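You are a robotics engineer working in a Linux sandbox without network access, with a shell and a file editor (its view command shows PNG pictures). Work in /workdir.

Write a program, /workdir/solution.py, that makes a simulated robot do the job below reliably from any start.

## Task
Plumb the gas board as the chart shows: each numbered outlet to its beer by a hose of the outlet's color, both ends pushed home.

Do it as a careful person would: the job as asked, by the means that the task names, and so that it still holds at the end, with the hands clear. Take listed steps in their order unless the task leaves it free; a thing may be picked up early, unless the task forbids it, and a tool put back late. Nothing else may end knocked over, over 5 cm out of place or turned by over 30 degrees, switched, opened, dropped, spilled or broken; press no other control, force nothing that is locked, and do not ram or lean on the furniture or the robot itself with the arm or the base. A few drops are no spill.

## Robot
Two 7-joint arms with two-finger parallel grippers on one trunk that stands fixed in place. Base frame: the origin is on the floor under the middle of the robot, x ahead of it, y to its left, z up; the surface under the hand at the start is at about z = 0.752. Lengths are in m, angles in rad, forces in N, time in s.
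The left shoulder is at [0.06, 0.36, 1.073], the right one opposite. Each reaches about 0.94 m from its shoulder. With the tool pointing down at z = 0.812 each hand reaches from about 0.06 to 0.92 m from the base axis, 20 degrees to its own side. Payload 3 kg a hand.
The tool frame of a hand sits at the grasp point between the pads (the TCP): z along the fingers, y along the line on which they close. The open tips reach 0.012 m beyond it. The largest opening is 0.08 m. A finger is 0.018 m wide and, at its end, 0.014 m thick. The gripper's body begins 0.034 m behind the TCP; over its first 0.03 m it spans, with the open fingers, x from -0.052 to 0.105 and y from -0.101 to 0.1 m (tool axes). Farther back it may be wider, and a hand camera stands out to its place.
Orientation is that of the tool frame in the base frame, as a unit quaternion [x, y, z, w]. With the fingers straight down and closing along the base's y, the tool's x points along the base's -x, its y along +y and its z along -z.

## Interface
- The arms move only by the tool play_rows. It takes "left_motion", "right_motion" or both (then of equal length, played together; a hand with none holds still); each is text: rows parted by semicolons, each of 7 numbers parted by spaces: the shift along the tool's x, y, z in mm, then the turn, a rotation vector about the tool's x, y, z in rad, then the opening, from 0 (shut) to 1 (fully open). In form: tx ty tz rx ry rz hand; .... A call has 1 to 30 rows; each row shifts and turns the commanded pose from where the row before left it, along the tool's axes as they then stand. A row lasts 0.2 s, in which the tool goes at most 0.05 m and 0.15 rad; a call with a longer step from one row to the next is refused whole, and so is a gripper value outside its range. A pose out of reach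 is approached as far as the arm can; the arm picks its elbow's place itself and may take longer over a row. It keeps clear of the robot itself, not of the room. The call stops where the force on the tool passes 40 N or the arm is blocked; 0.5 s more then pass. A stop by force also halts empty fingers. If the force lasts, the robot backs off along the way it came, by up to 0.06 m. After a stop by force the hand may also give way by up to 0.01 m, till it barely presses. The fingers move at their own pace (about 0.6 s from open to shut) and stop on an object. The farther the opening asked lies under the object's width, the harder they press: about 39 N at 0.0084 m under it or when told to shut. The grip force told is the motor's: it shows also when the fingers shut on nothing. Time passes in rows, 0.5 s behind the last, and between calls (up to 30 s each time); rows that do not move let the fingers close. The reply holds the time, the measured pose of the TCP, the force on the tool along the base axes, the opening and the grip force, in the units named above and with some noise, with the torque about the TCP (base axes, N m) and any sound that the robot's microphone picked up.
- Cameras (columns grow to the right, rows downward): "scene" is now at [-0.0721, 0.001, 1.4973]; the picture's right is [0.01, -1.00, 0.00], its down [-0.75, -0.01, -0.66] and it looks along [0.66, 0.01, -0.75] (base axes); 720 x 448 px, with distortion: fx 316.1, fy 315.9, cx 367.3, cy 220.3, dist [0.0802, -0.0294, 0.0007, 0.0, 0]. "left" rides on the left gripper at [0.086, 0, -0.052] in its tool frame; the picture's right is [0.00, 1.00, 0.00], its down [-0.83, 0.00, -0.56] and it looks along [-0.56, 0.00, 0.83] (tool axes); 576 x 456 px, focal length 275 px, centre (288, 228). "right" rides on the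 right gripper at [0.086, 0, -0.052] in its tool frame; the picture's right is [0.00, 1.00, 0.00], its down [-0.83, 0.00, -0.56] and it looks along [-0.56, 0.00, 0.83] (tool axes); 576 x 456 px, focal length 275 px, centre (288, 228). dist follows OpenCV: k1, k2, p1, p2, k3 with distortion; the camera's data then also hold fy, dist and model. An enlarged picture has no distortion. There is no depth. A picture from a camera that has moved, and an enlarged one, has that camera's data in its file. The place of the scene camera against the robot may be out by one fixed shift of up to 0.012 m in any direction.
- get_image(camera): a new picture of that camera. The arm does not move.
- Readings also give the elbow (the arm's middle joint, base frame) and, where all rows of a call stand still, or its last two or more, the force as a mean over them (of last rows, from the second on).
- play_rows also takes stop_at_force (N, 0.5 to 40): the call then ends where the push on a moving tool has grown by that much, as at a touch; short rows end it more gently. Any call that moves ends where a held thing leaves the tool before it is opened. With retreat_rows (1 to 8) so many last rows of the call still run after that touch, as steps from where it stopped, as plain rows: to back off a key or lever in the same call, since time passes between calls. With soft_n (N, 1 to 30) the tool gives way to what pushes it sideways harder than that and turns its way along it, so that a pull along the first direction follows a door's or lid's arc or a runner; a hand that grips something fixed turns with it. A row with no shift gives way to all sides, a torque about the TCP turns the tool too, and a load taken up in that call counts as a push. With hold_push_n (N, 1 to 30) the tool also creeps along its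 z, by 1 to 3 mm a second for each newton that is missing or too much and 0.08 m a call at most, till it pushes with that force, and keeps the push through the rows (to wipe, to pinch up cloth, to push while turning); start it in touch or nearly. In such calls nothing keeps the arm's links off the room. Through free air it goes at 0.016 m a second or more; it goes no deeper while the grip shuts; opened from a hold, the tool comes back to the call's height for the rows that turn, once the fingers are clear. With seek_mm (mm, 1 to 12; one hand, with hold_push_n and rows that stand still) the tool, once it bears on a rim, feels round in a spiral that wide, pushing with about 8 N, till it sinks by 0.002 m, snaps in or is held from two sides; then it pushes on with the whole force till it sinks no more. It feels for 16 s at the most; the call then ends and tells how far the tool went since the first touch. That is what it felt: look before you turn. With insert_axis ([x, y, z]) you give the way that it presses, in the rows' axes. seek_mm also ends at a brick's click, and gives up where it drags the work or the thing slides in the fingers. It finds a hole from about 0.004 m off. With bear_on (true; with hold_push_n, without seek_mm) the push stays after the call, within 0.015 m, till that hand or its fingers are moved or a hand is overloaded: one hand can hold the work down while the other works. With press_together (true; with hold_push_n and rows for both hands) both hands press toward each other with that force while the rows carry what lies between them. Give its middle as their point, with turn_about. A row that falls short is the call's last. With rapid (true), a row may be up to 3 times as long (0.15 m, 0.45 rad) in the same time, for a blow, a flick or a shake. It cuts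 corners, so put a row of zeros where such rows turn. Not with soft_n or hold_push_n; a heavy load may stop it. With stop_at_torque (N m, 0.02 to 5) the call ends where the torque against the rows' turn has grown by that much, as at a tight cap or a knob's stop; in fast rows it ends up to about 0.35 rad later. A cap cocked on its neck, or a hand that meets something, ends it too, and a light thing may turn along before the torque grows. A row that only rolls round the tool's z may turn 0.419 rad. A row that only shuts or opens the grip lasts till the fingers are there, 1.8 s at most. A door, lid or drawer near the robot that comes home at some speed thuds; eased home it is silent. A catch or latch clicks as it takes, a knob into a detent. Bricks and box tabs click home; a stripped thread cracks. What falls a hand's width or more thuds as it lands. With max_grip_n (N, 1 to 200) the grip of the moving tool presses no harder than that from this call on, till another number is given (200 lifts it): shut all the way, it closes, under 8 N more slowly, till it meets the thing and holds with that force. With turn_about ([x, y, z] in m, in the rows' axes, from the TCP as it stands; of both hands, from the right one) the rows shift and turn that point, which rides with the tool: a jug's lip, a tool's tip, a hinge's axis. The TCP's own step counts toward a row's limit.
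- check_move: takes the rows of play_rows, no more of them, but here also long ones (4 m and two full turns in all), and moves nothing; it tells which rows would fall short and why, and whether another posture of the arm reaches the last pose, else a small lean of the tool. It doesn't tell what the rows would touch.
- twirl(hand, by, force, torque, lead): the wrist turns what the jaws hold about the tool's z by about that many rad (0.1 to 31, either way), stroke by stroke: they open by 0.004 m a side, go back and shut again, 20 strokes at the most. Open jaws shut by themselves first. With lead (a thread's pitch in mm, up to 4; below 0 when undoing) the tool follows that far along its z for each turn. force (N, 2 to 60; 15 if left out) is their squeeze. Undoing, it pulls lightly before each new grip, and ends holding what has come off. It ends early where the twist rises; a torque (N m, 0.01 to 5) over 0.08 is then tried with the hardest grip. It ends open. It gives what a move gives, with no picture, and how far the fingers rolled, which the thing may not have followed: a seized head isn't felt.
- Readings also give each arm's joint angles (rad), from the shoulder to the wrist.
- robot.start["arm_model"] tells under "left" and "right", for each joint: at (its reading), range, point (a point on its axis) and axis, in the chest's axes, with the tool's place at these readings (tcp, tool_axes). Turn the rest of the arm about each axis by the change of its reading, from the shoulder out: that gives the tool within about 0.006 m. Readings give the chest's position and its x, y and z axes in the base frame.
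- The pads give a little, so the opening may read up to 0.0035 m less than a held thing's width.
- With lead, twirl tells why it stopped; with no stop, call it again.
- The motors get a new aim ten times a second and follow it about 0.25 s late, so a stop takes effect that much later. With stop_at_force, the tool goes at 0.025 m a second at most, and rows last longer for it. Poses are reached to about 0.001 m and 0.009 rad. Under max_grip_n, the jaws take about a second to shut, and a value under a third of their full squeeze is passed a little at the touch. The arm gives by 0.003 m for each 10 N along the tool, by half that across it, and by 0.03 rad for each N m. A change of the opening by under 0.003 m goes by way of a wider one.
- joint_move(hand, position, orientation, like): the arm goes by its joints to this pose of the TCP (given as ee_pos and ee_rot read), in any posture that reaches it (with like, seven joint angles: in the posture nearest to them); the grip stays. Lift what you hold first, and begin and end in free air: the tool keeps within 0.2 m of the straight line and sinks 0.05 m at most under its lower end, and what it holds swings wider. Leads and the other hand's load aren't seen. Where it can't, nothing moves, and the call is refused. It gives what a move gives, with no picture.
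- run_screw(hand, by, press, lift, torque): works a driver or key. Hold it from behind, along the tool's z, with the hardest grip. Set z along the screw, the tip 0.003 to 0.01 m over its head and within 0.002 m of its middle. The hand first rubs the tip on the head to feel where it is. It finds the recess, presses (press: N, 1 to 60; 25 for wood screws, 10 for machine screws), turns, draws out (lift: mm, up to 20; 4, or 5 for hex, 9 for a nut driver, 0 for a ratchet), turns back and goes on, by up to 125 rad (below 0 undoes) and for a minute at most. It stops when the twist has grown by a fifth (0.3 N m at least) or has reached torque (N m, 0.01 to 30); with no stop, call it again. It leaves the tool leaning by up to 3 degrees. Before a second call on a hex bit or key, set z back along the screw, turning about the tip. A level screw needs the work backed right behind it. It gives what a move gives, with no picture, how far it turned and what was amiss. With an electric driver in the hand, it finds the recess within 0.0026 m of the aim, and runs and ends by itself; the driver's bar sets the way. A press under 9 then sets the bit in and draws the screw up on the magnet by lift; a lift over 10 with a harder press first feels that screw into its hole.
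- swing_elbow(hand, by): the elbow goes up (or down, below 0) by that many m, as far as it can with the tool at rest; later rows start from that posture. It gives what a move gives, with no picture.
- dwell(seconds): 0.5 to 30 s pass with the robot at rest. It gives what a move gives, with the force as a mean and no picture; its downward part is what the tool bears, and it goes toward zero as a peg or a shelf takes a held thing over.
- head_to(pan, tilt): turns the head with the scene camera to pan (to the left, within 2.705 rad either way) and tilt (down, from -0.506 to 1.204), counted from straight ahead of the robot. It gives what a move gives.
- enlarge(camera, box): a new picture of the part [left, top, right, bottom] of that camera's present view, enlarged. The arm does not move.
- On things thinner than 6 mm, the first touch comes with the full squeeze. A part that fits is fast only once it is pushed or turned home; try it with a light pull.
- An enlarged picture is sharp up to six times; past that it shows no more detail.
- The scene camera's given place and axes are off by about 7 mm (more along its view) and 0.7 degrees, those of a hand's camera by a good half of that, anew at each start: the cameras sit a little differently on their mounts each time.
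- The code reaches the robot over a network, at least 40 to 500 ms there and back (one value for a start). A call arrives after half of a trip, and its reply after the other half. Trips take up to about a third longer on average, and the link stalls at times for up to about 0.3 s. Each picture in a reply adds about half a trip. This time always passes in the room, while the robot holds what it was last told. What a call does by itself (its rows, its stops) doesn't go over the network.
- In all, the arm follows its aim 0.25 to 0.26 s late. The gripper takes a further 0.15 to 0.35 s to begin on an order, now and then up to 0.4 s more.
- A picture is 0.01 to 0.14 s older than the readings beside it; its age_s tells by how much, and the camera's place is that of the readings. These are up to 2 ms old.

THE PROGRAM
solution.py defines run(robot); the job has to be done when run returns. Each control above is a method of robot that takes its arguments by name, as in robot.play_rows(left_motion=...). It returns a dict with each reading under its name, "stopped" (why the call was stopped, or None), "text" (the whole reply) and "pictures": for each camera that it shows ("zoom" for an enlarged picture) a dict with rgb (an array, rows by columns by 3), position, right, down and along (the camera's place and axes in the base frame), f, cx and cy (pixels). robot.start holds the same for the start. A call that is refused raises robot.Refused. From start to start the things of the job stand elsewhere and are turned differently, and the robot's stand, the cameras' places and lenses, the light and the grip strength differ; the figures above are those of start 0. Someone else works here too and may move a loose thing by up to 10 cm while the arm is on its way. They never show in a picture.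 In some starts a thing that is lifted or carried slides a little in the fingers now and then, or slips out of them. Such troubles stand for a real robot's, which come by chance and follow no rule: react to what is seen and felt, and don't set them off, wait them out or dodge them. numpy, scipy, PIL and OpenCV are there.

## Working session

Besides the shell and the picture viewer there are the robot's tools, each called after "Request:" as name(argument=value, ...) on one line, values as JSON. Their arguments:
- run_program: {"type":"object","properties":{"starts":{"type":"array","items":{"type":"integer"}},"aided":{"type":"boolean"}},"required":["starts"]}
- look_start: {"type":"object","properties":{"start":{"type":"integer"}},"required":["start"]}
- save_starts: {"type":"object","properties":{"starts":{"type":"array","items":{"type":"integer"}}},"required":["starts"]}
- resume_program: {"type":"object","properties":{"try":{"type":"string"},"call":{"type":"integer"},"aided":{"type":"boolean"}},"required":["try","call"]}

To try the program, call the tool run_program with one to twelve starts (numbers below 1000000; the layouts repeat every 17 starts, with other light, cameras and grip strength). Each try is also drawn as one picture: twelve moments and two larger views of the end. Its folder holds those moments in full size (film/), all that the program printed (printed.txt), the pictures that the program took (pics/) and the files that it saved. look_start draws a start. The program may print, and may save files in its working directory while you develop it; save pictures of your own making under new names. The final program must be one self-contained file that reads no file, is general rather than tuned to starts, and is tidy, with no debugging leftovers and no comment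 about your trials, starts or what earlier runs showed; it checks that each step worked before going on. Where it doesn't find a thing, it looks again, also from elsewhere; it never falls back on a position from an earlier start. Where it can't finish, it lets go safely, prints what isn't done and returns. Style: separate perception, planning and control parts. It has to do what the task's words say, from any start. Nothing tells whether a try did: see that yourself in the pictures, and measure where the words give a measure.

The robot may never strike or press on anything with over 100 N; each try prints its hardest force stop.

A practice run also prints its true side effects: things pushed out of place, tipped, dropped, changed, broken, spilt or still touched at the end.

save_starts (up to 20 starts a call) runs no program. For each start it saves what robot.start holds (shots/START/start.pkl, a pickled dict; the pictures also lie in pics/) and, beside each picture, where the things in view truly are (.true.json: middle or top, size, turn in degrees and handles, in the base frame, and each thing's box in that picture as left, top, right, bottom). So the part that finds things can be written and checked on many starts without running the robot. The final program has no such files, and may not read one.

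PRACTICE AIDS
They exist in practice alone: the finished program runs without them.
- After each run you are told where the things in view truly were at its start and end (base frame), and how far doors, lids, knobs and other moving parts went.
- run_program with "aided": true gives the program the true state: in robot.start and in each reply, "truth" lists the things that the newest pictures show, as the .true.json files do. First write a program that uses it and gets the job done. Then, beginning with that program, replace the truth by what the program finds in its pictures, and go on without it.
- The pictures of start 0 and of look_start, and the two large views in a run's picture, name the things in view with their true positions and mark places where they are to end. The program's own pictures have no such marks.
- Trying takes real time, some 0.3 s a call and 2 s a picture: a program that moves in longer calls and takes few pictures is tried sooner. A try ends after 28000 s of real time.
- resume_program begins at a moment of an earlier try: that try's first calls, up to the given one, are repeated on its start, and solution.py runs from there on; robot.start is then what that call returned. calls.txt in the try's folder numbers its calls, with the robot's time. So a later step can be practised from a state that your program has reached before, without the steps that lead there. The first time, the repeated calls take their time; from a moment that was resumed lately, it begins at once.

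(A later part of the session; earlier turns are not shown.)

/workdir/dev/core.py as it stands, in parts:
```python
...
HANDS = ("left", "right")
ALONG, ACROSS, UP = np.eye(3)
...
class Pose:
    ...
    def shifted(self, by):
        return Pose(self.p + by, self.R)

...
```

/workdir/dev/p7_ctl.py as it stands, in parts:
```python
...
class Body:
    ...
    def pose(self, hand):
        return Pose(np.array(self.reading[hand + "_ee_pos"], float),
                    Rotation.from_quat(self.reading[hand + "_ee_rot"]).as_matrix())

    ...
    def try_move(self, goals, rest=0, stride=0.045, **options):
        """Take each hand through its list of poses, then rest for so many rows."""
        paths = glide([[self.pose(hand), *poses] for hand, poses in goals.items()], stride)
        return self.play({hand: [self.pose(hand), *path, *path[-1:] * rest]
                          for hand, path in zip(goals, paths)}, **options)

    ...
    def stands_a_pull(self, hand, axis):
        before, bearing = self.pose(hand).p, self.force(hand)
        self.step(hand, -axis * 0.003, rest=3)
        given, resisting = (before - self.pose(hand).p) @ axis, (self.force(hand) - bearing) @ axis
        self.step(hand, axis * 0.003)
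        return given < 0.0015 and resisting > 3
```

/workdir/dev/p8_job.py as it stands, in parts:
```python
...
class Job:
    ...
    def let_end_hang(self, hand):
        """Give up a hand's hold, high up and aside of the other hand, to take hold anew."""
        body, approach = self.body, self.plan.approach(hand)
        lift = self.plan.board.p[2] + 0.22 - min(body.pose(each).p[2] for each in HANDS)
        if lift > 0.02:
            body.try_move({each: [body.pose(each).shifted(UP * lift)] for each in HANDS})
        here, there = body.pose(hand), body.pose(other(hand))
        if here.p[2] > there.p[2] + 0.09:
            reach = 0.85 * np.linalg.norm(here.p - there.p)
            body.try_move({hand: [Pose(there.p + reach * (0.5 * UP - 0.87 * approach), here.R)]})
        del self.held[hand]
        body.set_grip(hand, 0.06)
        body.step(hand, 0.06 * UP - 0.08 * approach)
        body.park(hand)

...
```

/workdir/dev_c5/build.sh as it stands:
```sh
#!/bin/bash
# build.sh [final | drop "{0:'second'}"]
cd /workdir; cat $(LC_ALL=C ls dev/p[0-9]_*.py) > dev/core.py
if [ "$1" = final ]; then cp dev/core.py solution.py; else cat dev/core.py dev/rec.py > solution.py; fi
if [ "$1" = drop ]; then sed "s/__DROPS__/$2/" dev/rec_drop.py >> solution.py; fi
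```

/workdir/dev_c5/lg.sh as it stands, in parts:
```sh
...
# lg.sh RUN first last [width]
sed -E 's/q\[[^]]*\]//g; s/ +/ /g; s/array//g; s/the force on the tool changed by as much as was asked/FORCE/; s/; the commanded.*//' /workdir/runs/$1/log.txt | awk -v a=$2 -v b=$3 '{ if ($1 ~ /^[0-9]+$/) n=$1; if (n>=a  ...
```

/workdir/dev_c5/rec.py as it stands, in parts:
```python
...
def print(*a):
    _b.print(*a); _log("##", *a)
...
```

```bash
cd /workdir; grep -n -B16 -A14 "draw_out" runs/015_start56/log.txt | sed -E 's/q\[[^]]*\]//g; s/ +/ /g; s/make_lines\///; s/the force on the tool changed by as much as was asked/FORCE/' | cut -c1-200; for s in 57 62; do echo == $s; grep -E "push_home/(step|hold_still)" runs/015_start$s/log.txt | sed -E 's/q\[[^]]*\]//g; s/ +/ /g; s/make_lines\///; s/the force on the tool changed by as much as was asked/FORCE/' | cut -c1-200; done
```

```text
222- held_plug 0.3s (array([ 1.4, 0. , -0.5]), 1.3, 'was', array([ 1.7, 0. , -0.2]), '')
223- 186 plug_in_first/plug_in/measure_hold/look picture 51 right
224- held_plug 0.4s (array([0.5, 0. , 8.8]), 7.1, 'was', array([0.5, 0. , 8.1]), '')
225- 187 [345.7] plug_in_first/plug_in/move | r [ 0.769 -0.067 0.792] F[ 0.6 -0.8 0.2] op 16.4 16.1 
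226- 188 [346.8] plug_in_first/plug_in/settle/move | r [ 0.769 -0.072 0.79 ] F[ 0.6 0.6 -0.1] op 16.4 16.1 
227- 189 [347.8] plug_in_first/plug_in/settle/step | r [ 0.768 -0.071 0.789] F[-0.5 -0.4 0.3] op 16.4 16.1 
228- 190 [348.8] plug_in_first/plug_in/settle/step | r [ 0.769 -0.071 0.791] F[ 0.2 -0.6 0.2] op 16.4 16.1 
229- 191 [352.9] plug_in_first/plug_in/push_home/step | r [ 0.769 -0.092 0.791] F[ 3.8 11.7 -0.5] op 16.4 16.1 snap
230- 192 [354.2] plug_in_first/plug_in/push_home/relax/hold_still | r [ 0.769 -0.092 0.791] F[ 4. 10.5 -0.7] op 16.4 16.1 
231- 193 [355.2] plug_in_first/plug_in/push_home/relax/step | r [ 0.77 -0.092 0.791] F[-1.2 4.9 0.8] op 16.4 16.1 
232- 194 [356.5] plug_in_first/plug_in/push_home/relax/hold_still | r [ 0.77 -0.092 0.791] F[-1.2 4.7 1. ] op 16.4 16.1 
233- 195 [357.6] plug_in_first/plug_in/push_home/relax/step | r [ 0.77 -0.092 0.791] F[0.4 3.3 1.2] op 16.4 16.1 
234- 196 [358.8] plug_in_first/plug_in/push_home/relax/hold_still | r [ 0.769 -0.092 0.791] F[0.8 3.6 0.7] op 16.4 16.1 
235- 197 [359.9] plug_in_first/plug_in/push_home/relax/step | r [ 0.77 -0.092 0.791] F[-2.7 -0.3 0.8] op 16.4 16.1 
236- 198 [361.6] plug_in_first/plug_in/push_home/stands_a_pull/step | r [ 0.77 -0.092 0.791] F[-1.1 -2.8 0.8] op 16.4 16.1 
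237- 199 [362.6] plug_in_first/plug_in/push_home/stands_a_pull/step | r [ 0.77 -0.092 0.791] F[-0.3 -0.1 2.2] op 16.4 16.1 
238: 200 [366.5] plug_in_first/plug_in/push_home/draw_out/step | r [ 0.77 -0.067 0.79 ] F[ 0.1 -0.9 -0.3] op 16.4 16.1 pop
239- 201 plug_in_first/plug_in/measure_hold/look picture 52 right
240- held_plug 0.3s (array([0.8, 0. , 9.6]), 8.5, 'was', array([0.5, 0. , 8.8]), '')
241- 202 [368.5] plug_in_first/plug_in/move | r [ 0.77 -0.066 0.787] F[0.2 0.4 0.4] op 16.4 16.1 
242- 203 [369.7] plug_in_first/plug_in/settle/move | r [ 0.769 -0.071 0.787] F[-1. 0.1 1.1] op 16.4 16.1 
243- 204 [373.9] plug_in_first/plug_in/push_home/step | r [ 0.769 -0.088 0.79 ] F[ 0.7 1.5 -0.2] op 16.4 16.1 STOP stopped in row 16 (right hand): FORCE; the commanded
244- 205 [380.6] plug_in_first/plug_in/push_home/hold_still | r [ 0.769 -0.092 0.791] F[ 0.6 9.3 -0.6] op 16.4 16.0 snap STOP stopped in row 2 (right hand): it sank and bears again, or is held from tw
245- 206 [381.9] plug_in_first/plug_in/push_home/relax/hold_still | r [ 0.769 -0.092 0.791] F[ 0.3 2.3 -0.3] op 16.4 16.1 
246- 207 [383.5] plug_in_first/plug_in/push_home/stands_a_pull/step | r [ 0.769 -0.092 0.791] F[-2.3 -4.5 0.4] op 16.4 16.0 
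247- 208 [384.6] plug_in_first/plug_in/push_home/stands_a_pull/step | r [ 0.769 -0.092 0.791] F[-1.2 0.4 0.1] op 16.4 16.1 
248- 209 [386.0] plug_in_first/plug_in/let_go/set_grip/hold_still | r [ 0.769 -0.092 0.79 ] F[-0.1 0. 0.6] op 16.4 27.1 
249- 210 [388.9] plug_in_first/plug_in/let_go | r [ 0.714 -0.17 1.047] F[ 0.6 -0.1 0.1] op 16.4 27.1 
250- 211 [391.7] plug_in_first/plug_in/let_go/park/swing | r [ 0.36 -0.55 1.05] F[ 0.1 -0.8 -0.8] op 16.4 27.1 
251- 212 [393.0] feel_holds/wait op 16.4 27.1 
252- 213 [395.4] plug_in_second/move | l [0.726 0.104 0.806] F[ 0.1 0.9 -0.2] op 16.1 27.1 
== 57
 68 [128.6] plug_in_first/plug_in/push_home/step | l [0.769 0.028 0.79 ] F[-0.9 1. -0.6] op 16.5 15.7 STOP stopped in row 16 (left hand): FORCE; the commanded 
 69 [131.5] plug_in_first/plug_in/push_home/hold_still | l [0.768 0.031 0.791] F[ 2.4 -11.3 -1.2] op 16.5 15.7 snap STOP stopped in row 2 (left hand): it sank and bears again, or is held from two side
 81 [154.1] plug_in_second/plug_in/push_home/step | r [ 0.682 -0.187 0.783] F[ 1.8 -1.9 0.7] op 26.7 15.0 STOP stopped in row 16 (right hand): FORCE; the commanded
 82 [164.1] plug_in_second/plug_in/push_home/hold_still | r [ 0.682 -0.191 0.783] F[0.2 8.5 0.3] op 26.7 15.0 snap STOP stopped in row 2 (right hand): it sank and bears again, or is held from two side
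 124 [242.9] plug_in_first/plug_in/push_home/step | r [ 0.726 -0.19 0.789] F[ 1.3 1.3 -0.8] op 15.8 16.9 snap STOP stopped in row 16 (right hand): FORCE; the commanded
 137 [265.9] plug_in_second/plug_in/push_home/step | l [0.594 0.031 0.783] F[ 3.7 -12.8 0.5] op 15.7 26.8 snap
 184 [349.9] plug_in_first/plug_in/push_home/step | l [0.55 0.032 0.789] F[ 2.2 -11.2 -3.3] op 16.7 16.1 snap
 202 [378.4] plug_in_second/plug_in/push_home/step | r [ 0.594 -0.187 0.782] F[ 0.2 -2.7 -0.8] op 26.8 15.5 STOP stopped in row 15 (right hand): FORCE; the commanded
 203 [386.1] plug_in_second/plug_in/push_home/hold_still | r [ 0.594 -0.19 0.784] F[0.3 8.3 0.3] op 26.8 14.8 snap STOP stopped in row 2 (right hand): it sank and bears again, or is held from two side
 269 [507.8] plug_in_first/plug_in/push_home/step | r [ 0.77 -0.187 0.784] F[ 1.1 1.5 -0.1] op 16.9 15.2 STOP stopped in row 15 (right hand): FORCE; the commanded
 270 [514.2] plug_in_first/plug_in/push_home/hold_still | r [ 0.77 -0.188 0.784] F[ 0.9 8.1 -0.7] op 16.9 15.1 STOP stopped in row 2 (right hand): it sank and bears again, or is held from two sides; t
 272 [519.3] plug_in_first/plug_in/push_home/step | r [ 0.77 -0.192 0.783] F[ 0.7 1.4 -2.1] op 16.9 15.1 snap STOP stopped in row 15 (right hand): FORCE; the commanded
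 287 [544.6] plug_in_second/plug_in/push_home/step | l [0.726 0.032 0.782] F[ 0.9 -9.5 -0.2] op 16.9 26.8 snap
 337 [629.5] plug_in_first/plug_in/push_home/step | r [ 0.55 -0.189 0.79 ] F[ 3.9 -3.7 -2.9] op 15.6 17.0 snap STOP stopped in row 16 (right hand): FORCE; the commanded
 355 [657.6] plug_in_second/plug_in/push_home/step | l [0.682 0.031 0.784] F[ 3.9 -12.5 -0.1] op 15.2 26.8 snap
 424 [783.6] plug_in_first/plug_in/push_home/step | l [0.638 0.032 0.778] F[ 1.7 -11.5 -1.6] op 16.4 15.3 snap
 442 [813.2] plug_in_second/plug_in/push_home/step | r [ 0.638 -0.188 0.784] F[2. 0. 0.4] op 26.9 15.1 STOP stopped in row 15 (right hand): FORCE; the commanded
 443 [821.2] plug_in_second/plug_in/push_home/hold_still | r [ 0.638 -0.192 0.783] F[0.1 9.1 0.4] op 26.9 14.5 snap STOP stopped in row 2 (right hand): it sank and bears again, or is held from two sid
== 62
 66 [108.5] plug_in_first/plug_in/push_home/step | l [0.72 0.182 0.789] F[ 2.9 -11.4 -0.1] op 16.7 15.9 snap
 83 [132.8] plug_in_second/plug_in/push_home/step | r [ 0.632 -0.037 0.782] F[-0.3 -1.6 0.4] op 26.6 15.0 STOP stopped in row 15 (right hand): FORCE; the commanded
 84 [135.2] plug_in_second/plug_in/push_home/hold_still | r [ 0.632 -0.039 0.782] F[ 2.2 11. -0. ] op 26.6 15.0 snap STOP stopped in row 2 (right hand): it sank and bears again, or is held from two si
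 125 [199.8] plug_in_first/plug_in/push_home/step | r [ 0.676 -0.041 0.789] F[ 4. 13.8 -2.3] op 15.8 16.5 snap
 144 [225.1] plug_in_second/plug_in/push_home/step | l [0.544 0.181 0.782] F[ 0.3 -11.8 -0.3] op 15.7 26.6 snap
 191 [298.3] plug_in_first/plug_in/push_home/step | r [ 0.72 -0.035 0.786] F[-0.4 -0.3 0.2] op 15.8 15.5 STOP stopped in row 14 (right hand): FORCE; the commanded
 192 [304.5] plug_in_first/plug_in/push_home/hold_still | r [ 0.72 -0.036 0.786] F[-0.3 8.2 -0. ] op 15.8 15.3 STOP stopped in row 2 (right hand): it sank and bears again, or is held from two sides; t
 194 [308.8] plug_in_first/plug_in/push_home/step | r [ 0.72 -0.04 0.787] F[ 0.1 1. -0.2] op 15.7 15.0 snap STOP stopped in row 13 (right hand): FORCE; the commanded
 206 [328.6] plug_in_second/plug_in/push_home/step | l [0.676 0.182 0.781] F[ 1.7 -10.6 1.1] op 15.7 27.0 snap
 254 [401.2] plug_in_first/plug_in/push_home/step | l [0.5 0.182 0.789] F[ 0. -13.6 0.9] op 16.8 15.9 snap
 273 [426.5] plug_in_second/plug_in/push_home/step | r [ 0.544 -0.04 0.781] F[-0.6 1. -0.3] op 26.5 15.3 snap STOP stopped in row 16 (right hand): FORCE; the commanded
 315 [490.9] plug_in_first/plug_in/push_home/step | l [0.632 0.177 0.79 ] F[ 0.2 0. -1.2] op 17.0 15.7 STOP stopped in row 16 (left hand): FORCE; the commanded 
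 316 [497.8] plug_in_first/plug_in/push_home/hold_still | l [0.632 0.181 0.789] F[-0.2 -9. -1.3] op 16.5 15.6 snap STOP stopped in row 2 (left hand): it sank and bears again, or is held from two sides
 328 [517.1] plug_in_second/plug_in/push_home/step | r [ 0.5 -0.04 0.782] F[-0.1 0.5 0.6] op 27.6 15.0 snap STOP stopped in row 16 (right hand): FORCE; the commanded
 370 [583.0] plug_in_first/plug_in/push_home/step | r [ 0.588 -0.042 0.789] F[ 0.4 14.8 -1.7] op 15.7 16.8 snap
 387 [606.9] plug_in_second/plug_in/push_home/step | l [0.588 0.182 0.782] F[ 5.4 -11.3 -0.5] op 15.3 26.8 snap
```

```bash
cd /workdir; cat dev/p0_head.py dev/p1_dims.py dev/p6_plan.py
```

```text
"""Plumb the gas board: join each numbered outlet to its beer with a hose of the outlet's colour.

One hand lifts a hose by a plug, the other takes the plug that hangs down, and each pushes its
plug home in the bar on its own side. The parts: geometry, the measures of the things,
perception, planning, control, and the job itself. Lengths are in m, angles in rad, forces in N,
all in the base frame unless said otherwise.
"""
import copy
import itertools
from collections import Counter
from dataclasses import dataclass, field

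import cv2
import numpy as np
from scipy import ndimage
from scipy.optimize import least_squares, linear_sum_assignment
from scipy.spatial import cKDTree
from scipy.spatial.transform import Rotation

HANDS = ("left", "right")
ALONG, ACROSS, UP = np.eye(3)


class Setback(Exception):
    """A step didn't work."""


# ----------------------------------------------------------------------------------------------
# Geometry
# ----------------------------------------------------------------------------------------------

def unit(v):
    v = np.asarray(v, float)
    return v / np.maximum(np.linalg.norm(v, axis=-1, keepdims=True), 1e-12)


def turn(rotvec):
    return Rotation.from_rotvec(rotvec).as_matrix()


def heading_of(v):
    return float(np.arctan2(v[1], v[0]))


@dataclass
class Pose:
    """A frame: origin p, axes in the columns of R."""
    p: np.ndarray
    R: np.ndarray

    def __matmul__(self, other):
        return Pose(self.p + self.R @ other.p, self.R @ other.R)

    def inverse(self):
        return Pose(-self.R.T @ self.p, self.R.T)

    def apply(self, points):
        return np.asarray(points, float) @ self.R.T + self.p

    def local(self, points):
        return (np.asarray(points, float) - self.p) @ self.R

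    def shifted(self, by):
        return Pose(self.p + by, self.R)

    def nudged(self, shift=(0, 0, 0), rotvec=(0, 0, 0)):
        """This frame, shifted and turned along its own axes."""
        return self @ Pose(np.asarray(shift, float), turn(rotvec))


def frame_along(position, x, z):
    """The frame with this x axis, and its z axis as near to the given one as that allows."""
    z = unit(z - x * (z @ x))
    return Pose(position, np.column_stack([x, np.cross(z, x), z]))


def tool_down(position, heading, pitch=0.0, roll=0.0):
    """Fingers down, the camera looking along the heading; pitch turns its view downward."""
    R = turn(UP * heading) @ np.diag([-1.0, 1.0, -1.0]) @ turn(ALONG * roll) @ turn(ACROSS * pitch)
    return Pose(np.asarray(position, float), R)


def turn_between(a, b):
    return Rotation.from_matrix(a.R.T @ b.R).as_rotvec()


def gap(a, b):
    """How far two poses are apart: shift and turn."""
    return np.linalg.norm(a.p - b.p), np.linalg.norm(turn_between(a, b))


def glide(tracks, stride=0.045, swing=0.14):
    """Row poses along tracks of equally many poses: straight legs, in step, easing in and out."""
    gaps = np.array([[gap(a, b) for a, b in zip(track, track[1:])] for track in tracks])
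    lengths = np.maximum((gaps / [stride, swing]).max((0, 2)), 1e-6)
    ends = np.cumsum([0.0, *lengths])
    count = int(np.ceil(ends[-1])) + (2 if ends[-1] > 1 else 0)
    speeds = np.minimum(2, np.minimum(np.arange(1, count + 1), np.arange(count, 0, -1)))
    paths = [[] for _ in tracks]
    for s in np.cumsum(speeds) / speeds.sum() * ends[-1]:
        k = min(int(np.searchsorted(ends, s, "right")), len(lengths)) - 1
        t = (s - ends[k]) / lengths[k]
        for path, (a, b) in zip(paths, (track[k:k + 2] for track in tracks)):
            path.append(Pose(a.p + t * (b.p - a.p), a.R @ turn(t * turn_between(a, b))))
    return paths


def corners(*spans):
    return np.array(list(itertools.product(*spans)), float)


def distance_to_box(points, spans):
    return np.linalg.norm(points - np.clip(points, *np.transpose(spans)), axis=-1)


# ----------------------------------------------------------------------------------------------
# Measures of the things
# ----------------------------------------------------------------------------------------------

# The board's frame lies on its plate, midway between the sockets: x along the bars, y toward the
# numbered one. Whatever differs between the bars is listed for OUTLETS, then for BEERS; the left
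# hand serves the first and the right hand the second.
OUTLETS, BEERS = 0, 1
SIDE = (1.0, -1.0)
PLATE_Z = 0.752                      # about; where the search for the board begins
PLATE_THICKNESS = 0.012
BAR_TOP = 0.0465
SOCKET_X = 0.044 * (2.5 - np.arange(6))
SOCKET_Y, SOCKET_Z = 0.125, 0.030    # the mouths
SOCKET_DEPTH = 0.015
LABEL_Y = (0.1525, -0.158)
LABEL_HALF = ((0.017, 0.015), (0.0155, 0.025))
BOARD_PARTS = {"plate": ((-0.148, 0.148), (-0.2, 0.19), (-PLATE_THICKNESS, 0)),
               "outlet bar": ((-0.134, 0.134), (0.125, 0.175), (0, BAR_TOP)),
               "far gauge": ((0.051, 0.081), (0.175, 0.204), (0, BAR_TOP)),
               "near gauge": ((-0.103, -0.073), (0.175, 0.204), (0, BAR_TOP)),
               "beer bar": ((-0.134, 0.134), (-0.185, -0.125), (0, BAR_TOP)),
               "barbs": ((-0.115, 0.115), (-0.204, -0.185), (0, 0.035))}

# The chart's frame lies in the middle of its foot: y to the left, z up along its face.
CHART_PANEL = ((0, 0.01), (-0.21, 0.21), (0, 0.30))
CHART_LEAN = np.radians(30)
ROW_Z = 0.231 - 0.04 * np.arange(6)
NUMBER_Y, NUMBER_HALF = 0.171, (0.023, 0.0165)
NAME_Y, NAME_HALF = -0.1055, (0.0885, 0.0165)
LINE_DROP = 0.0075                   # of the line from number to name, under the row's middle

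# A plug's frame lies in the middle of its hexagonal body, x toward the tip, corners along y.
COLOURS = ("red", "blue")
BODY_HALF, BODY_RADIUS, BODY_FLAT = 0.012, 0.009, 0.0078
TIP_X, TIP_FLAT, STEM_RADIUS = 0.027, 0.0024, 0.0037
BOOT_RADIUS, TUBE_RADIUS = 0.0044, 0.003

# The hand, in the tool frame.
WIDEST = 0.08                        # opening
FINGER_HALF_WIDTH, FINGER_THICKNESS, FINGER_TIP = 0.009, 0.014, 0.012
PALM = ((-0.052, 0.105), (-0.101, 0.101), (-0.2, -0.034))
CAMERA = Pose(np.array([0.086, 0.0, -0.052]),
              np.array([[0.0, -0.827, -0.562], [1.0, 0.0, 0.0], [0.0, -0.562, 0.827]]))


# ----------------------------------------------------------------------------------------------
# Planning: grasps and ways
# ----------------------------------------------------------------------------------------------

PARKED = {hand: tool_down([0.36, side * 0.55, 1.05], 0) for hand, side in zip(HANDS, SIDE)}
PARKED_POSTURE = (-0.2, -0.63, -0.3, 2.7, -0.2, 1.06, -0.37)     # keeps the head's view free
IDEAL_HOLD = frame_along(ALONG * 0.002, ALONG, -UP)              # the plug in the tool frame


def other(hand):
    return HANDS[1 - HANDS.index(hand)]


def side_of(hand):
    return SIDE[HANDS.index(hand)]


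def looking_at(target, distance, heading, pitch=0.0, roll=0.0):
    """The tool pose from which the hand camera has the target in the middle of its picture."""
    tool = tool_down(np.zeros(3), heading, pitch, roll)
    return tool.shifted(target - (tool @ CAMERA).apply(UP * distance))


def label_outlooks(board, side, farther):
    """Tool poses from which a hand's camera sees the labels from unlike directions."""
    return [looking_at(board.apply([0, side * y, BAR_TOP]), distance + farther,
                       side * heading, pitch, side * roll)
            for y, distance, heading, pitch, roll in ((0.15, 0.20, 0.96, 0.14, 0),
                                                      (0.12, 0.26, -1.22, 0.26, 0),
                                                      (0.15, 0.20, -1.4, 0.09, -0.44))]


def carrying(frames, held):
    """The tool poses that bring a plug so held (in the tool frame) to these frames."""
    return [frame @ held.inverse() for frame in frames]


def fit_for_pushing(held):
    """Whether a plug so held (in the tool frame) can be pushed home with the hand clear."""
    return (held is not None and -0.0035 < held.p[0] < 0.009 and -0.008 < held.p[2] < 0.0135
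            and np.radians(-10) < np.arcsin(held.R[2, 0]) < np.radians(30))


@dataclass
class Grasp:
    spot: Spot
    hand: str
    heading: float                   # of the tool against the spot
    pitch: float
    roll: float

    def tool(self, place):
        """The tool's pose for the spot at this place: the tips just clear of what it lies on."""
        tool = tool_down([-0.002, 0, 0], self.heading, self.pitch, self.roll)
        outer = self.spot.opening / 2 + FINGER_THICKNESS
        tips = abs(tool.R[2]) @ [FINGER_HALF_WIDTH, outer, FINGER_TIP]
        rise = tips + (0.0015 - BODY_FLAT if self.spot.on_plug else 0.0003 - TUBE_RADIUS)
        return frame_along(place.p, place.R[:, 0], UP) @ tool.shifted(UP * rise)


class Planner:
    """Chooses the hands' poses, given the board, the chart and the arms."""

    def __init__(self, arms, board, chart):
        self.arms, self.board, self.chart = arms, board, chart
        self.table = board.shifted(-UP * PLATE_THICKNESS)
        self.fixtures = [(board, box) for box in BOARD_PARTS.values()] + [(chart, CHART_PANEL)]

    def clearance(self, tool, opening):
        """The least distance between the hand and the fixtures; none or less where they meet."""
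        (x0, x1), (y0, y1), (z0, z1) = PALM
        layers = (z1, z1 - 0.03, z1 - 0.08, z0)
        points = [corners(np.linspace(x0, x1, 17), np.linspace(y0, y1, 21), layers)]
        for z, flare in ((FINGER_TIP - 0.002, 0), (0, 0), (-0.012, 0.002), (-0.024, 0.01)):
            across = np.linspace(-1, 1, 7) * (opening / 2 + FINGER_THICKNESS + flare)
            points.append(corners((-FINGER_HALF_WIDTH, FINGER_HALF_WIDTH), across, (z,)))
        points = tool.apply(np.vstack(points))
        return min(distance_to_box(frame.local(points), box).min() for frame, box in self.fixtures)

    @staticmethod
    def finger_room(spot, litter):
        """The least distance between the fingers' footprints and whatever else lies there."""
        in_reach = litter[litter[:, 2] > spot.pose.p[2] - 0.018]
        x, y, _ = abs(spot.pose.local(in_reach) + [0.002, 0, 0]).T
        beside = np.hypot(np.maximum(x - FINGER_HALF_WIDTH, 0),
                          np.maximum(y - spot.opening / 2 - FINGER_THICKNESS, 0))
        own = y < (0.011 if spot.on_plug else 0.006 + 0.2 * x)
        return beside[~own].min(initial=0.02)

    def picking_way(self, grasp):
        """High above, two places to look from, the grasp, and up till the hose hangs free."""
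        tool = grasp.tool(grasp.spot.pose)
        high = Pose(np.array([min(tool.p[0], 0.68), tool.p[1], self.table.p[2] + 0.35]), tool.R)
        across, inward = tool.R[:, 1], self.board.p - 0.3 * ALONG - tool.p
        aside = tool.shifted(UP * 0.11 + across * np.copysign(0.07, across @ inward))
        return [high, aside, tool.shifted(UP * 0.045), tool, tool.shifted(UP * 0.1), high]

    def choose_grasp(self, spots, litter, postures, failed):
        """The best grasp in reach: with room for the fingers, on an uncovered hose, on a plug."""
        rated = []
        for spot in spots:
            room = self.finger_room(spot, litter)
            tried = sum(np.linalg.norm(spot.pose.p - place) < 0.02 for place in failed)
            if tried > 2 or not (spot.on_plug or room > 0.002 and spot.from_end > 0.045):
                continue
            merit = (2 * spot.uncovered + 1.5 * spot.on_plug - 2 * tried - 8 * spot.from_end
                     + 100 * min(room, 0.008) - 5 * (room < 0.002) - spot.pose.p[0])
            rated += [(merit - 0.5 * abs(grasp.pitch - 0.2) - 6 * abs(grasp.roll), grasp)
                      for grasp in self.grasps_at(spot)]
        for _, grasp in sorted(rated, key=lambda pair: -pair[0]):
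            way = self.picking_way(grasp)
            if (all(self.clearance(pose, grasp.spot.opening) > 0.002 for pose in way[3:0:-1])
                    and self.arms[grasp.hand].best_posture(way, postures[grasp.hand])[1] > 0.25):
                return grasp
        return None

    def grasps_at(self, spot):
        """The ways to take a spot. A slight roll lets the palm pass over a bar."""
        y = self.board.local(spot.pose.p)[1]
        return [Grasp(spot, hand, heading, pitch, roll)
                for hand in HANDS if side_of(hand) * y > -0.19
                for heading in ((np.pi,) if spot.on_plug else (0, np.pi))
                for pitch in (0.2, 0.0, 0.38) for roll in (0.0, -0.06, 0.06)]

    def grounded(self, place, on_plug):
        """A spot's pose put level on the table or the plate, unless it is clearly above them.

        A tube is taken a little lower than it is seen, since it lifts off them near its plugs.
        """
        on_plate = distance_to_box(self.board.local(place.p)[:2], BOARD_PARTS["plate"][:2]) < 0.01
        floor = self.board if on_plate else self.table
        lowest = floor.p[2] + (BODY_FLAT if on_plug else TUBE_RADIUS)
        if place.p[2] > lowest + (0.0015 if on_plug else 0.007):
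            return place
        return Pose(np.append(place.p[:2], lowest), turn(UP * heading_of(place.R[:, 0])))

    def resting(self, hand, line):
        """Where a hand lets go of a hose that it can't plug in: low over the board."""
        return self.mouth(hand, line).nudged([-0.05, 0, 0.012]) @ IDEAL_HOLD.inverse()

    def showing(self, hand, twist):
        """The frame of a plug held up for the other hand, and about where the free one hangs."""
        place = np.array([0.55, side_of(hand) * 0.06, self.board.p[2] + 0.43])
        top = Pose(place, self.board.R @ turn(UP * (np.pi + twist)))
        return top, top.apply([-0.05, 0, -0.185])

    def approach(self, hand):
        """The direction in which a hand comes up to a hanging plug."""
        return -side_of(hand) * self.board.R[:, 1]

    def facing_way(self, hand, near):
        """Above and aside of a hanging plug, two places to look from, and at the plug."""
        way = self.approach(hand)
        tool = frame_along(near, -UP, way)
        looks = [tool.shifted(-0.16 * way + x * self.board.R[:, 0]) for x in (-0.045, 0.045)]
        return [tool_down(near - 0.26 * way + 0.06 * UP, heading_of(way), -0.8), *looks, tool]

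    def mouth(self, hand, line):
        """The frame of a line's plug with its tip at the mouth of the socket on a hand's side."""
        side, socket = side_of(hand), line.sockets[HANDS.index(hand)]
        return self.board.nudged([SOCKET_X[socket], side * (SOCKET_Y - TIP_X), SOCKET_Z],
                                 UP * side * np.pi / 2)

    def home(self, hand, line):
        return self.mouth(hand, line).nudged(ALONG * SOCKET_DEPTH)

    def pushing_ease(self, hand, tool):
        way = [tool.shifted(UP * 0.17), tool]
        return self.arms[hand].best_posture(way, np.array(PARKED_POSTURE))[1]

    def entry(self, hand, line, held):
        """The mouth's frame, rolled toward the robot as far as room and reach ask."""
        def rolled(roll):
            return self.mouth(hand, line).nudged(rotvec=-ALONG * side_of(hand) * roll)

        def merit(roll):
            tool = rolled(roll) @ held.inverse()
            room, ease = self.clearance(tool, 0.02), self.pushing_ease(hand, tool)
            return min(room / 0.008, ease / 0.7, 1) - 0.3 * roll

        return rolled(max((0, 0.09, 0.17, 0.25), key=merit))

    def can_push(self, hand, line, held):
        """Whether a hold will do: the socket is in easy reach, or no new hold would be better."""
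        def ease(hold):
            return self.pushing_ease(hand, self.entry(hand, line, hold) @ hold.inverse())

        if not fit_for_pushing(held):
            return False
        near_ideal = np.less(gap(held, IDEAL_HOLD), (0.005, 0.08)).all()
        return near_ideal or ease(held) > 0.25

    @staticmethod
    def hovering(entry):
        """The frames of a plug well above, and just above, its place in front of the mouth."""
        front = entry.nudged(-ALONG * 0.012)
        return [front.shifted(UP * height) for height in (0.185, 0.06, 0.025)]

    def waiting(self, hand, first_entry):
        """The frames of the second plug while the first comes down: across from it, leaning off."""
        side = side_of(hand)
        frame = Pose(first_entry.p, self.board.R).nudged(ACROSS * side * 0.2, UP * side * np.pi / 2)
        leaning = frame.nudged(rotvec=ACROSS * 0.44)
        return [leaning.shifted(UP * height) for height in (0.185, 0.12, 0.105)]
```

```bash
cd /workdir; cat > tmp/pull.py <<'E'
import re,glob,sys,numpy as np
out=[]
for f in sorted(glob.glob('runs/%s_*/log.txt'%sys.argv[1])):
    L=[l for l in open(f) if ' F[' in l]
    for i,l in enumerate(L):
        if 'stands_a_pull' in l and 'stands_a_pull' not in L[i-1]:
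            F=lambda s:np.array(re.search(r'F\[([^]]*)\]',s).group(1).split(),float)
            s=1 if '| l ' in l else -1
            out.append(round(s*(F(l)-F(L[i-1]))[1],1))
print(sorted(out))
E
python3 tmp/pull.py 015
```

```text
[np.float64(2.5), np.float64(3.7), np.float64(3.7), np.float64(3.8), np.float64(4.0), np.float64(4.0), np.float64(4.2), np.float64(4.2), np.float64(4.2), np.float64(4.5), np.float64(4.6), np.float64(4.7), np.float64(4.7), np.float64(4.8), np.float64(4.8), np.float64(4.8), np.float64(4.9), np.float64(4.9), np.float64(4.9), np.float64(4.9), np.float64(4.9), np.float64(5.1), np.float64(5.1), np.float64(5.1), np.float64(5.1), np.float64(5.2), np.float64(5.2), np.float64(5.2), np.float64(5.2), np.float64(5.2), np.float64(5.2), np.float64(5.3), np.float64(5.3), np.float64(5.3), np.float64(5.3), np.float64(5.3), np.float64(5.3), np.float64(5.3), np.float64(5.3), np.float64(5.3), np.float64(5.3), np.float64(5.4), np.float64(5.4), np.float64(5.4), np.float64(5.5), np.float64(5.5), np.float64(5.5), np.float64(5.5), np.float64(5.5), np.float64(5.6), np.float64(5.6), np.float64(5.6), np.float64(5.6), np.float64(5.6), np.float64(5.7), np.float64(5.7), np.float64(5.7), np.float64(5.7), np.float64(5.7), np.float64(5.7), np.float64(5.7), np.float64(5.7), np.float64(5.7), np.float64(5.8), np.float64(5.8), np.float64(5.8), np.float64(5.8), np.float64(5.8), np.float64(5.9), np.float64(5.9), np.float64(5.9), np.float64(5.9), np.float64(5.9), np.float64(5.9), np.float64(5.9), np.float64(5.9), np.float64(5.9), np.float64(6.0), np.float64(6.0), np.float64(6.0), np.float64(6.0), np.float64(6.0), np.float64(6.0), np.float64(6.0), np.float64(6.1), np.float64(6.1), np.float64(6.1), np.float64(6.1), np.float64(6.2), np.float64(6.2), np.float64(6.2), np.float64(6.2),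 np.float64(6.2), np.float64(6.2), np.float64(6.3), np.float64(6.3), np.float64(6.3), np.float64(6.4), np.float64(6.4), np.float64(6.4), np.float64(6.4), np.float64(6.5), np.float64(6.5), np.float64(6.5), np.float64(6.5), np.float64(6.6), np.float64(6.6), np.float64(6.6), np.float64(6.6), np.float64(6.7), np.float64(6.7), np.float64(6.7), np.float64(6.7), np.float64(6.7), np.float64(6.7), np.float64(6.7), np.float64(6.7), np.float64(6.8), np.float64(6.8), np.float64(6.9), np.float64(6.9), np.float64(7.0), np.float64(7.0), np.float64(7.0), np.float64(7.0), np.float64(7.1), np.float64(7.1), np.float64(7.2), np.float64(7.2), np.float64(7.2), np.float64(7.3), np.float64(7.3), np.float64(7.4), np.float64(7.5), np.float64(7.6), np.float64(7.6), np.float64(7.7), np.float64(7.8), np.float64(7.9), np.float64(7.9), np.float64(8.1), np.float64(8.2), np.float64(8.4), np.float64(8.4), np.float64(8.7)]
```

```bash
cd /workdir; rm -rf dev_c6; cp -r dev dev_c6; python3 - <<'E'
import re
p='dev/p7_ctl.py'; s=open(p).read()
assert "resisting > 3" in s
s=s.replace("resisting > 3","resisting > 2"); open(p,'w').write(s)
p='dev/p8_job.py'; s=open(p).read()
old='''        lift = self.plan.board.p[2] + 0.22 - min(body.pose(each).p[2] for each in HANDS)
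        if lift > 0.02:
            body.try_move({each: [body.pose(each).shifted(UP * lift)] for each in HANDS})
'''
new='''        places = np.array([body.pose(each).p for each in HANDS])
        lift = self.plan.board.p[2] + 0.28 - places[:, 2].min()
        if lift > 0.05:
            shifts = UP * lift / 3, [min(0, 0.66 - places[:, 0].max()), 0, lift]
            body.try_move({each: [body.pose(each).shifted(by) for by in shifts] for each in HANDS})
'''
assert old in s
s=s.replace(old,new); open(p,'w').write(s)
E
bash dev/build.sh; python3 tmp/lint.py; python3 -c "
import random; random.seed(7)
seen=set(); out=[]
while len(out)<17:
    n=random.randrange(300,999999)
    if n%17 not in seen: seen.add(n%17); out.append(n)
print(out,[n%17 for n in out])"
```

```text
unused globals ['run']
unused methods []
unused attrs set()
[339863, 994208, 158476, 414302, 682854, 76254, 861468, 562213, 99002, 61116, 954193, 225427, 455010, 993773, 994044, 900469, 390787] [16, 14, 2, 12, 15, 9, 10, 6, 11, 1, 0, 7, 5, 4, 3, 13, 8]
```

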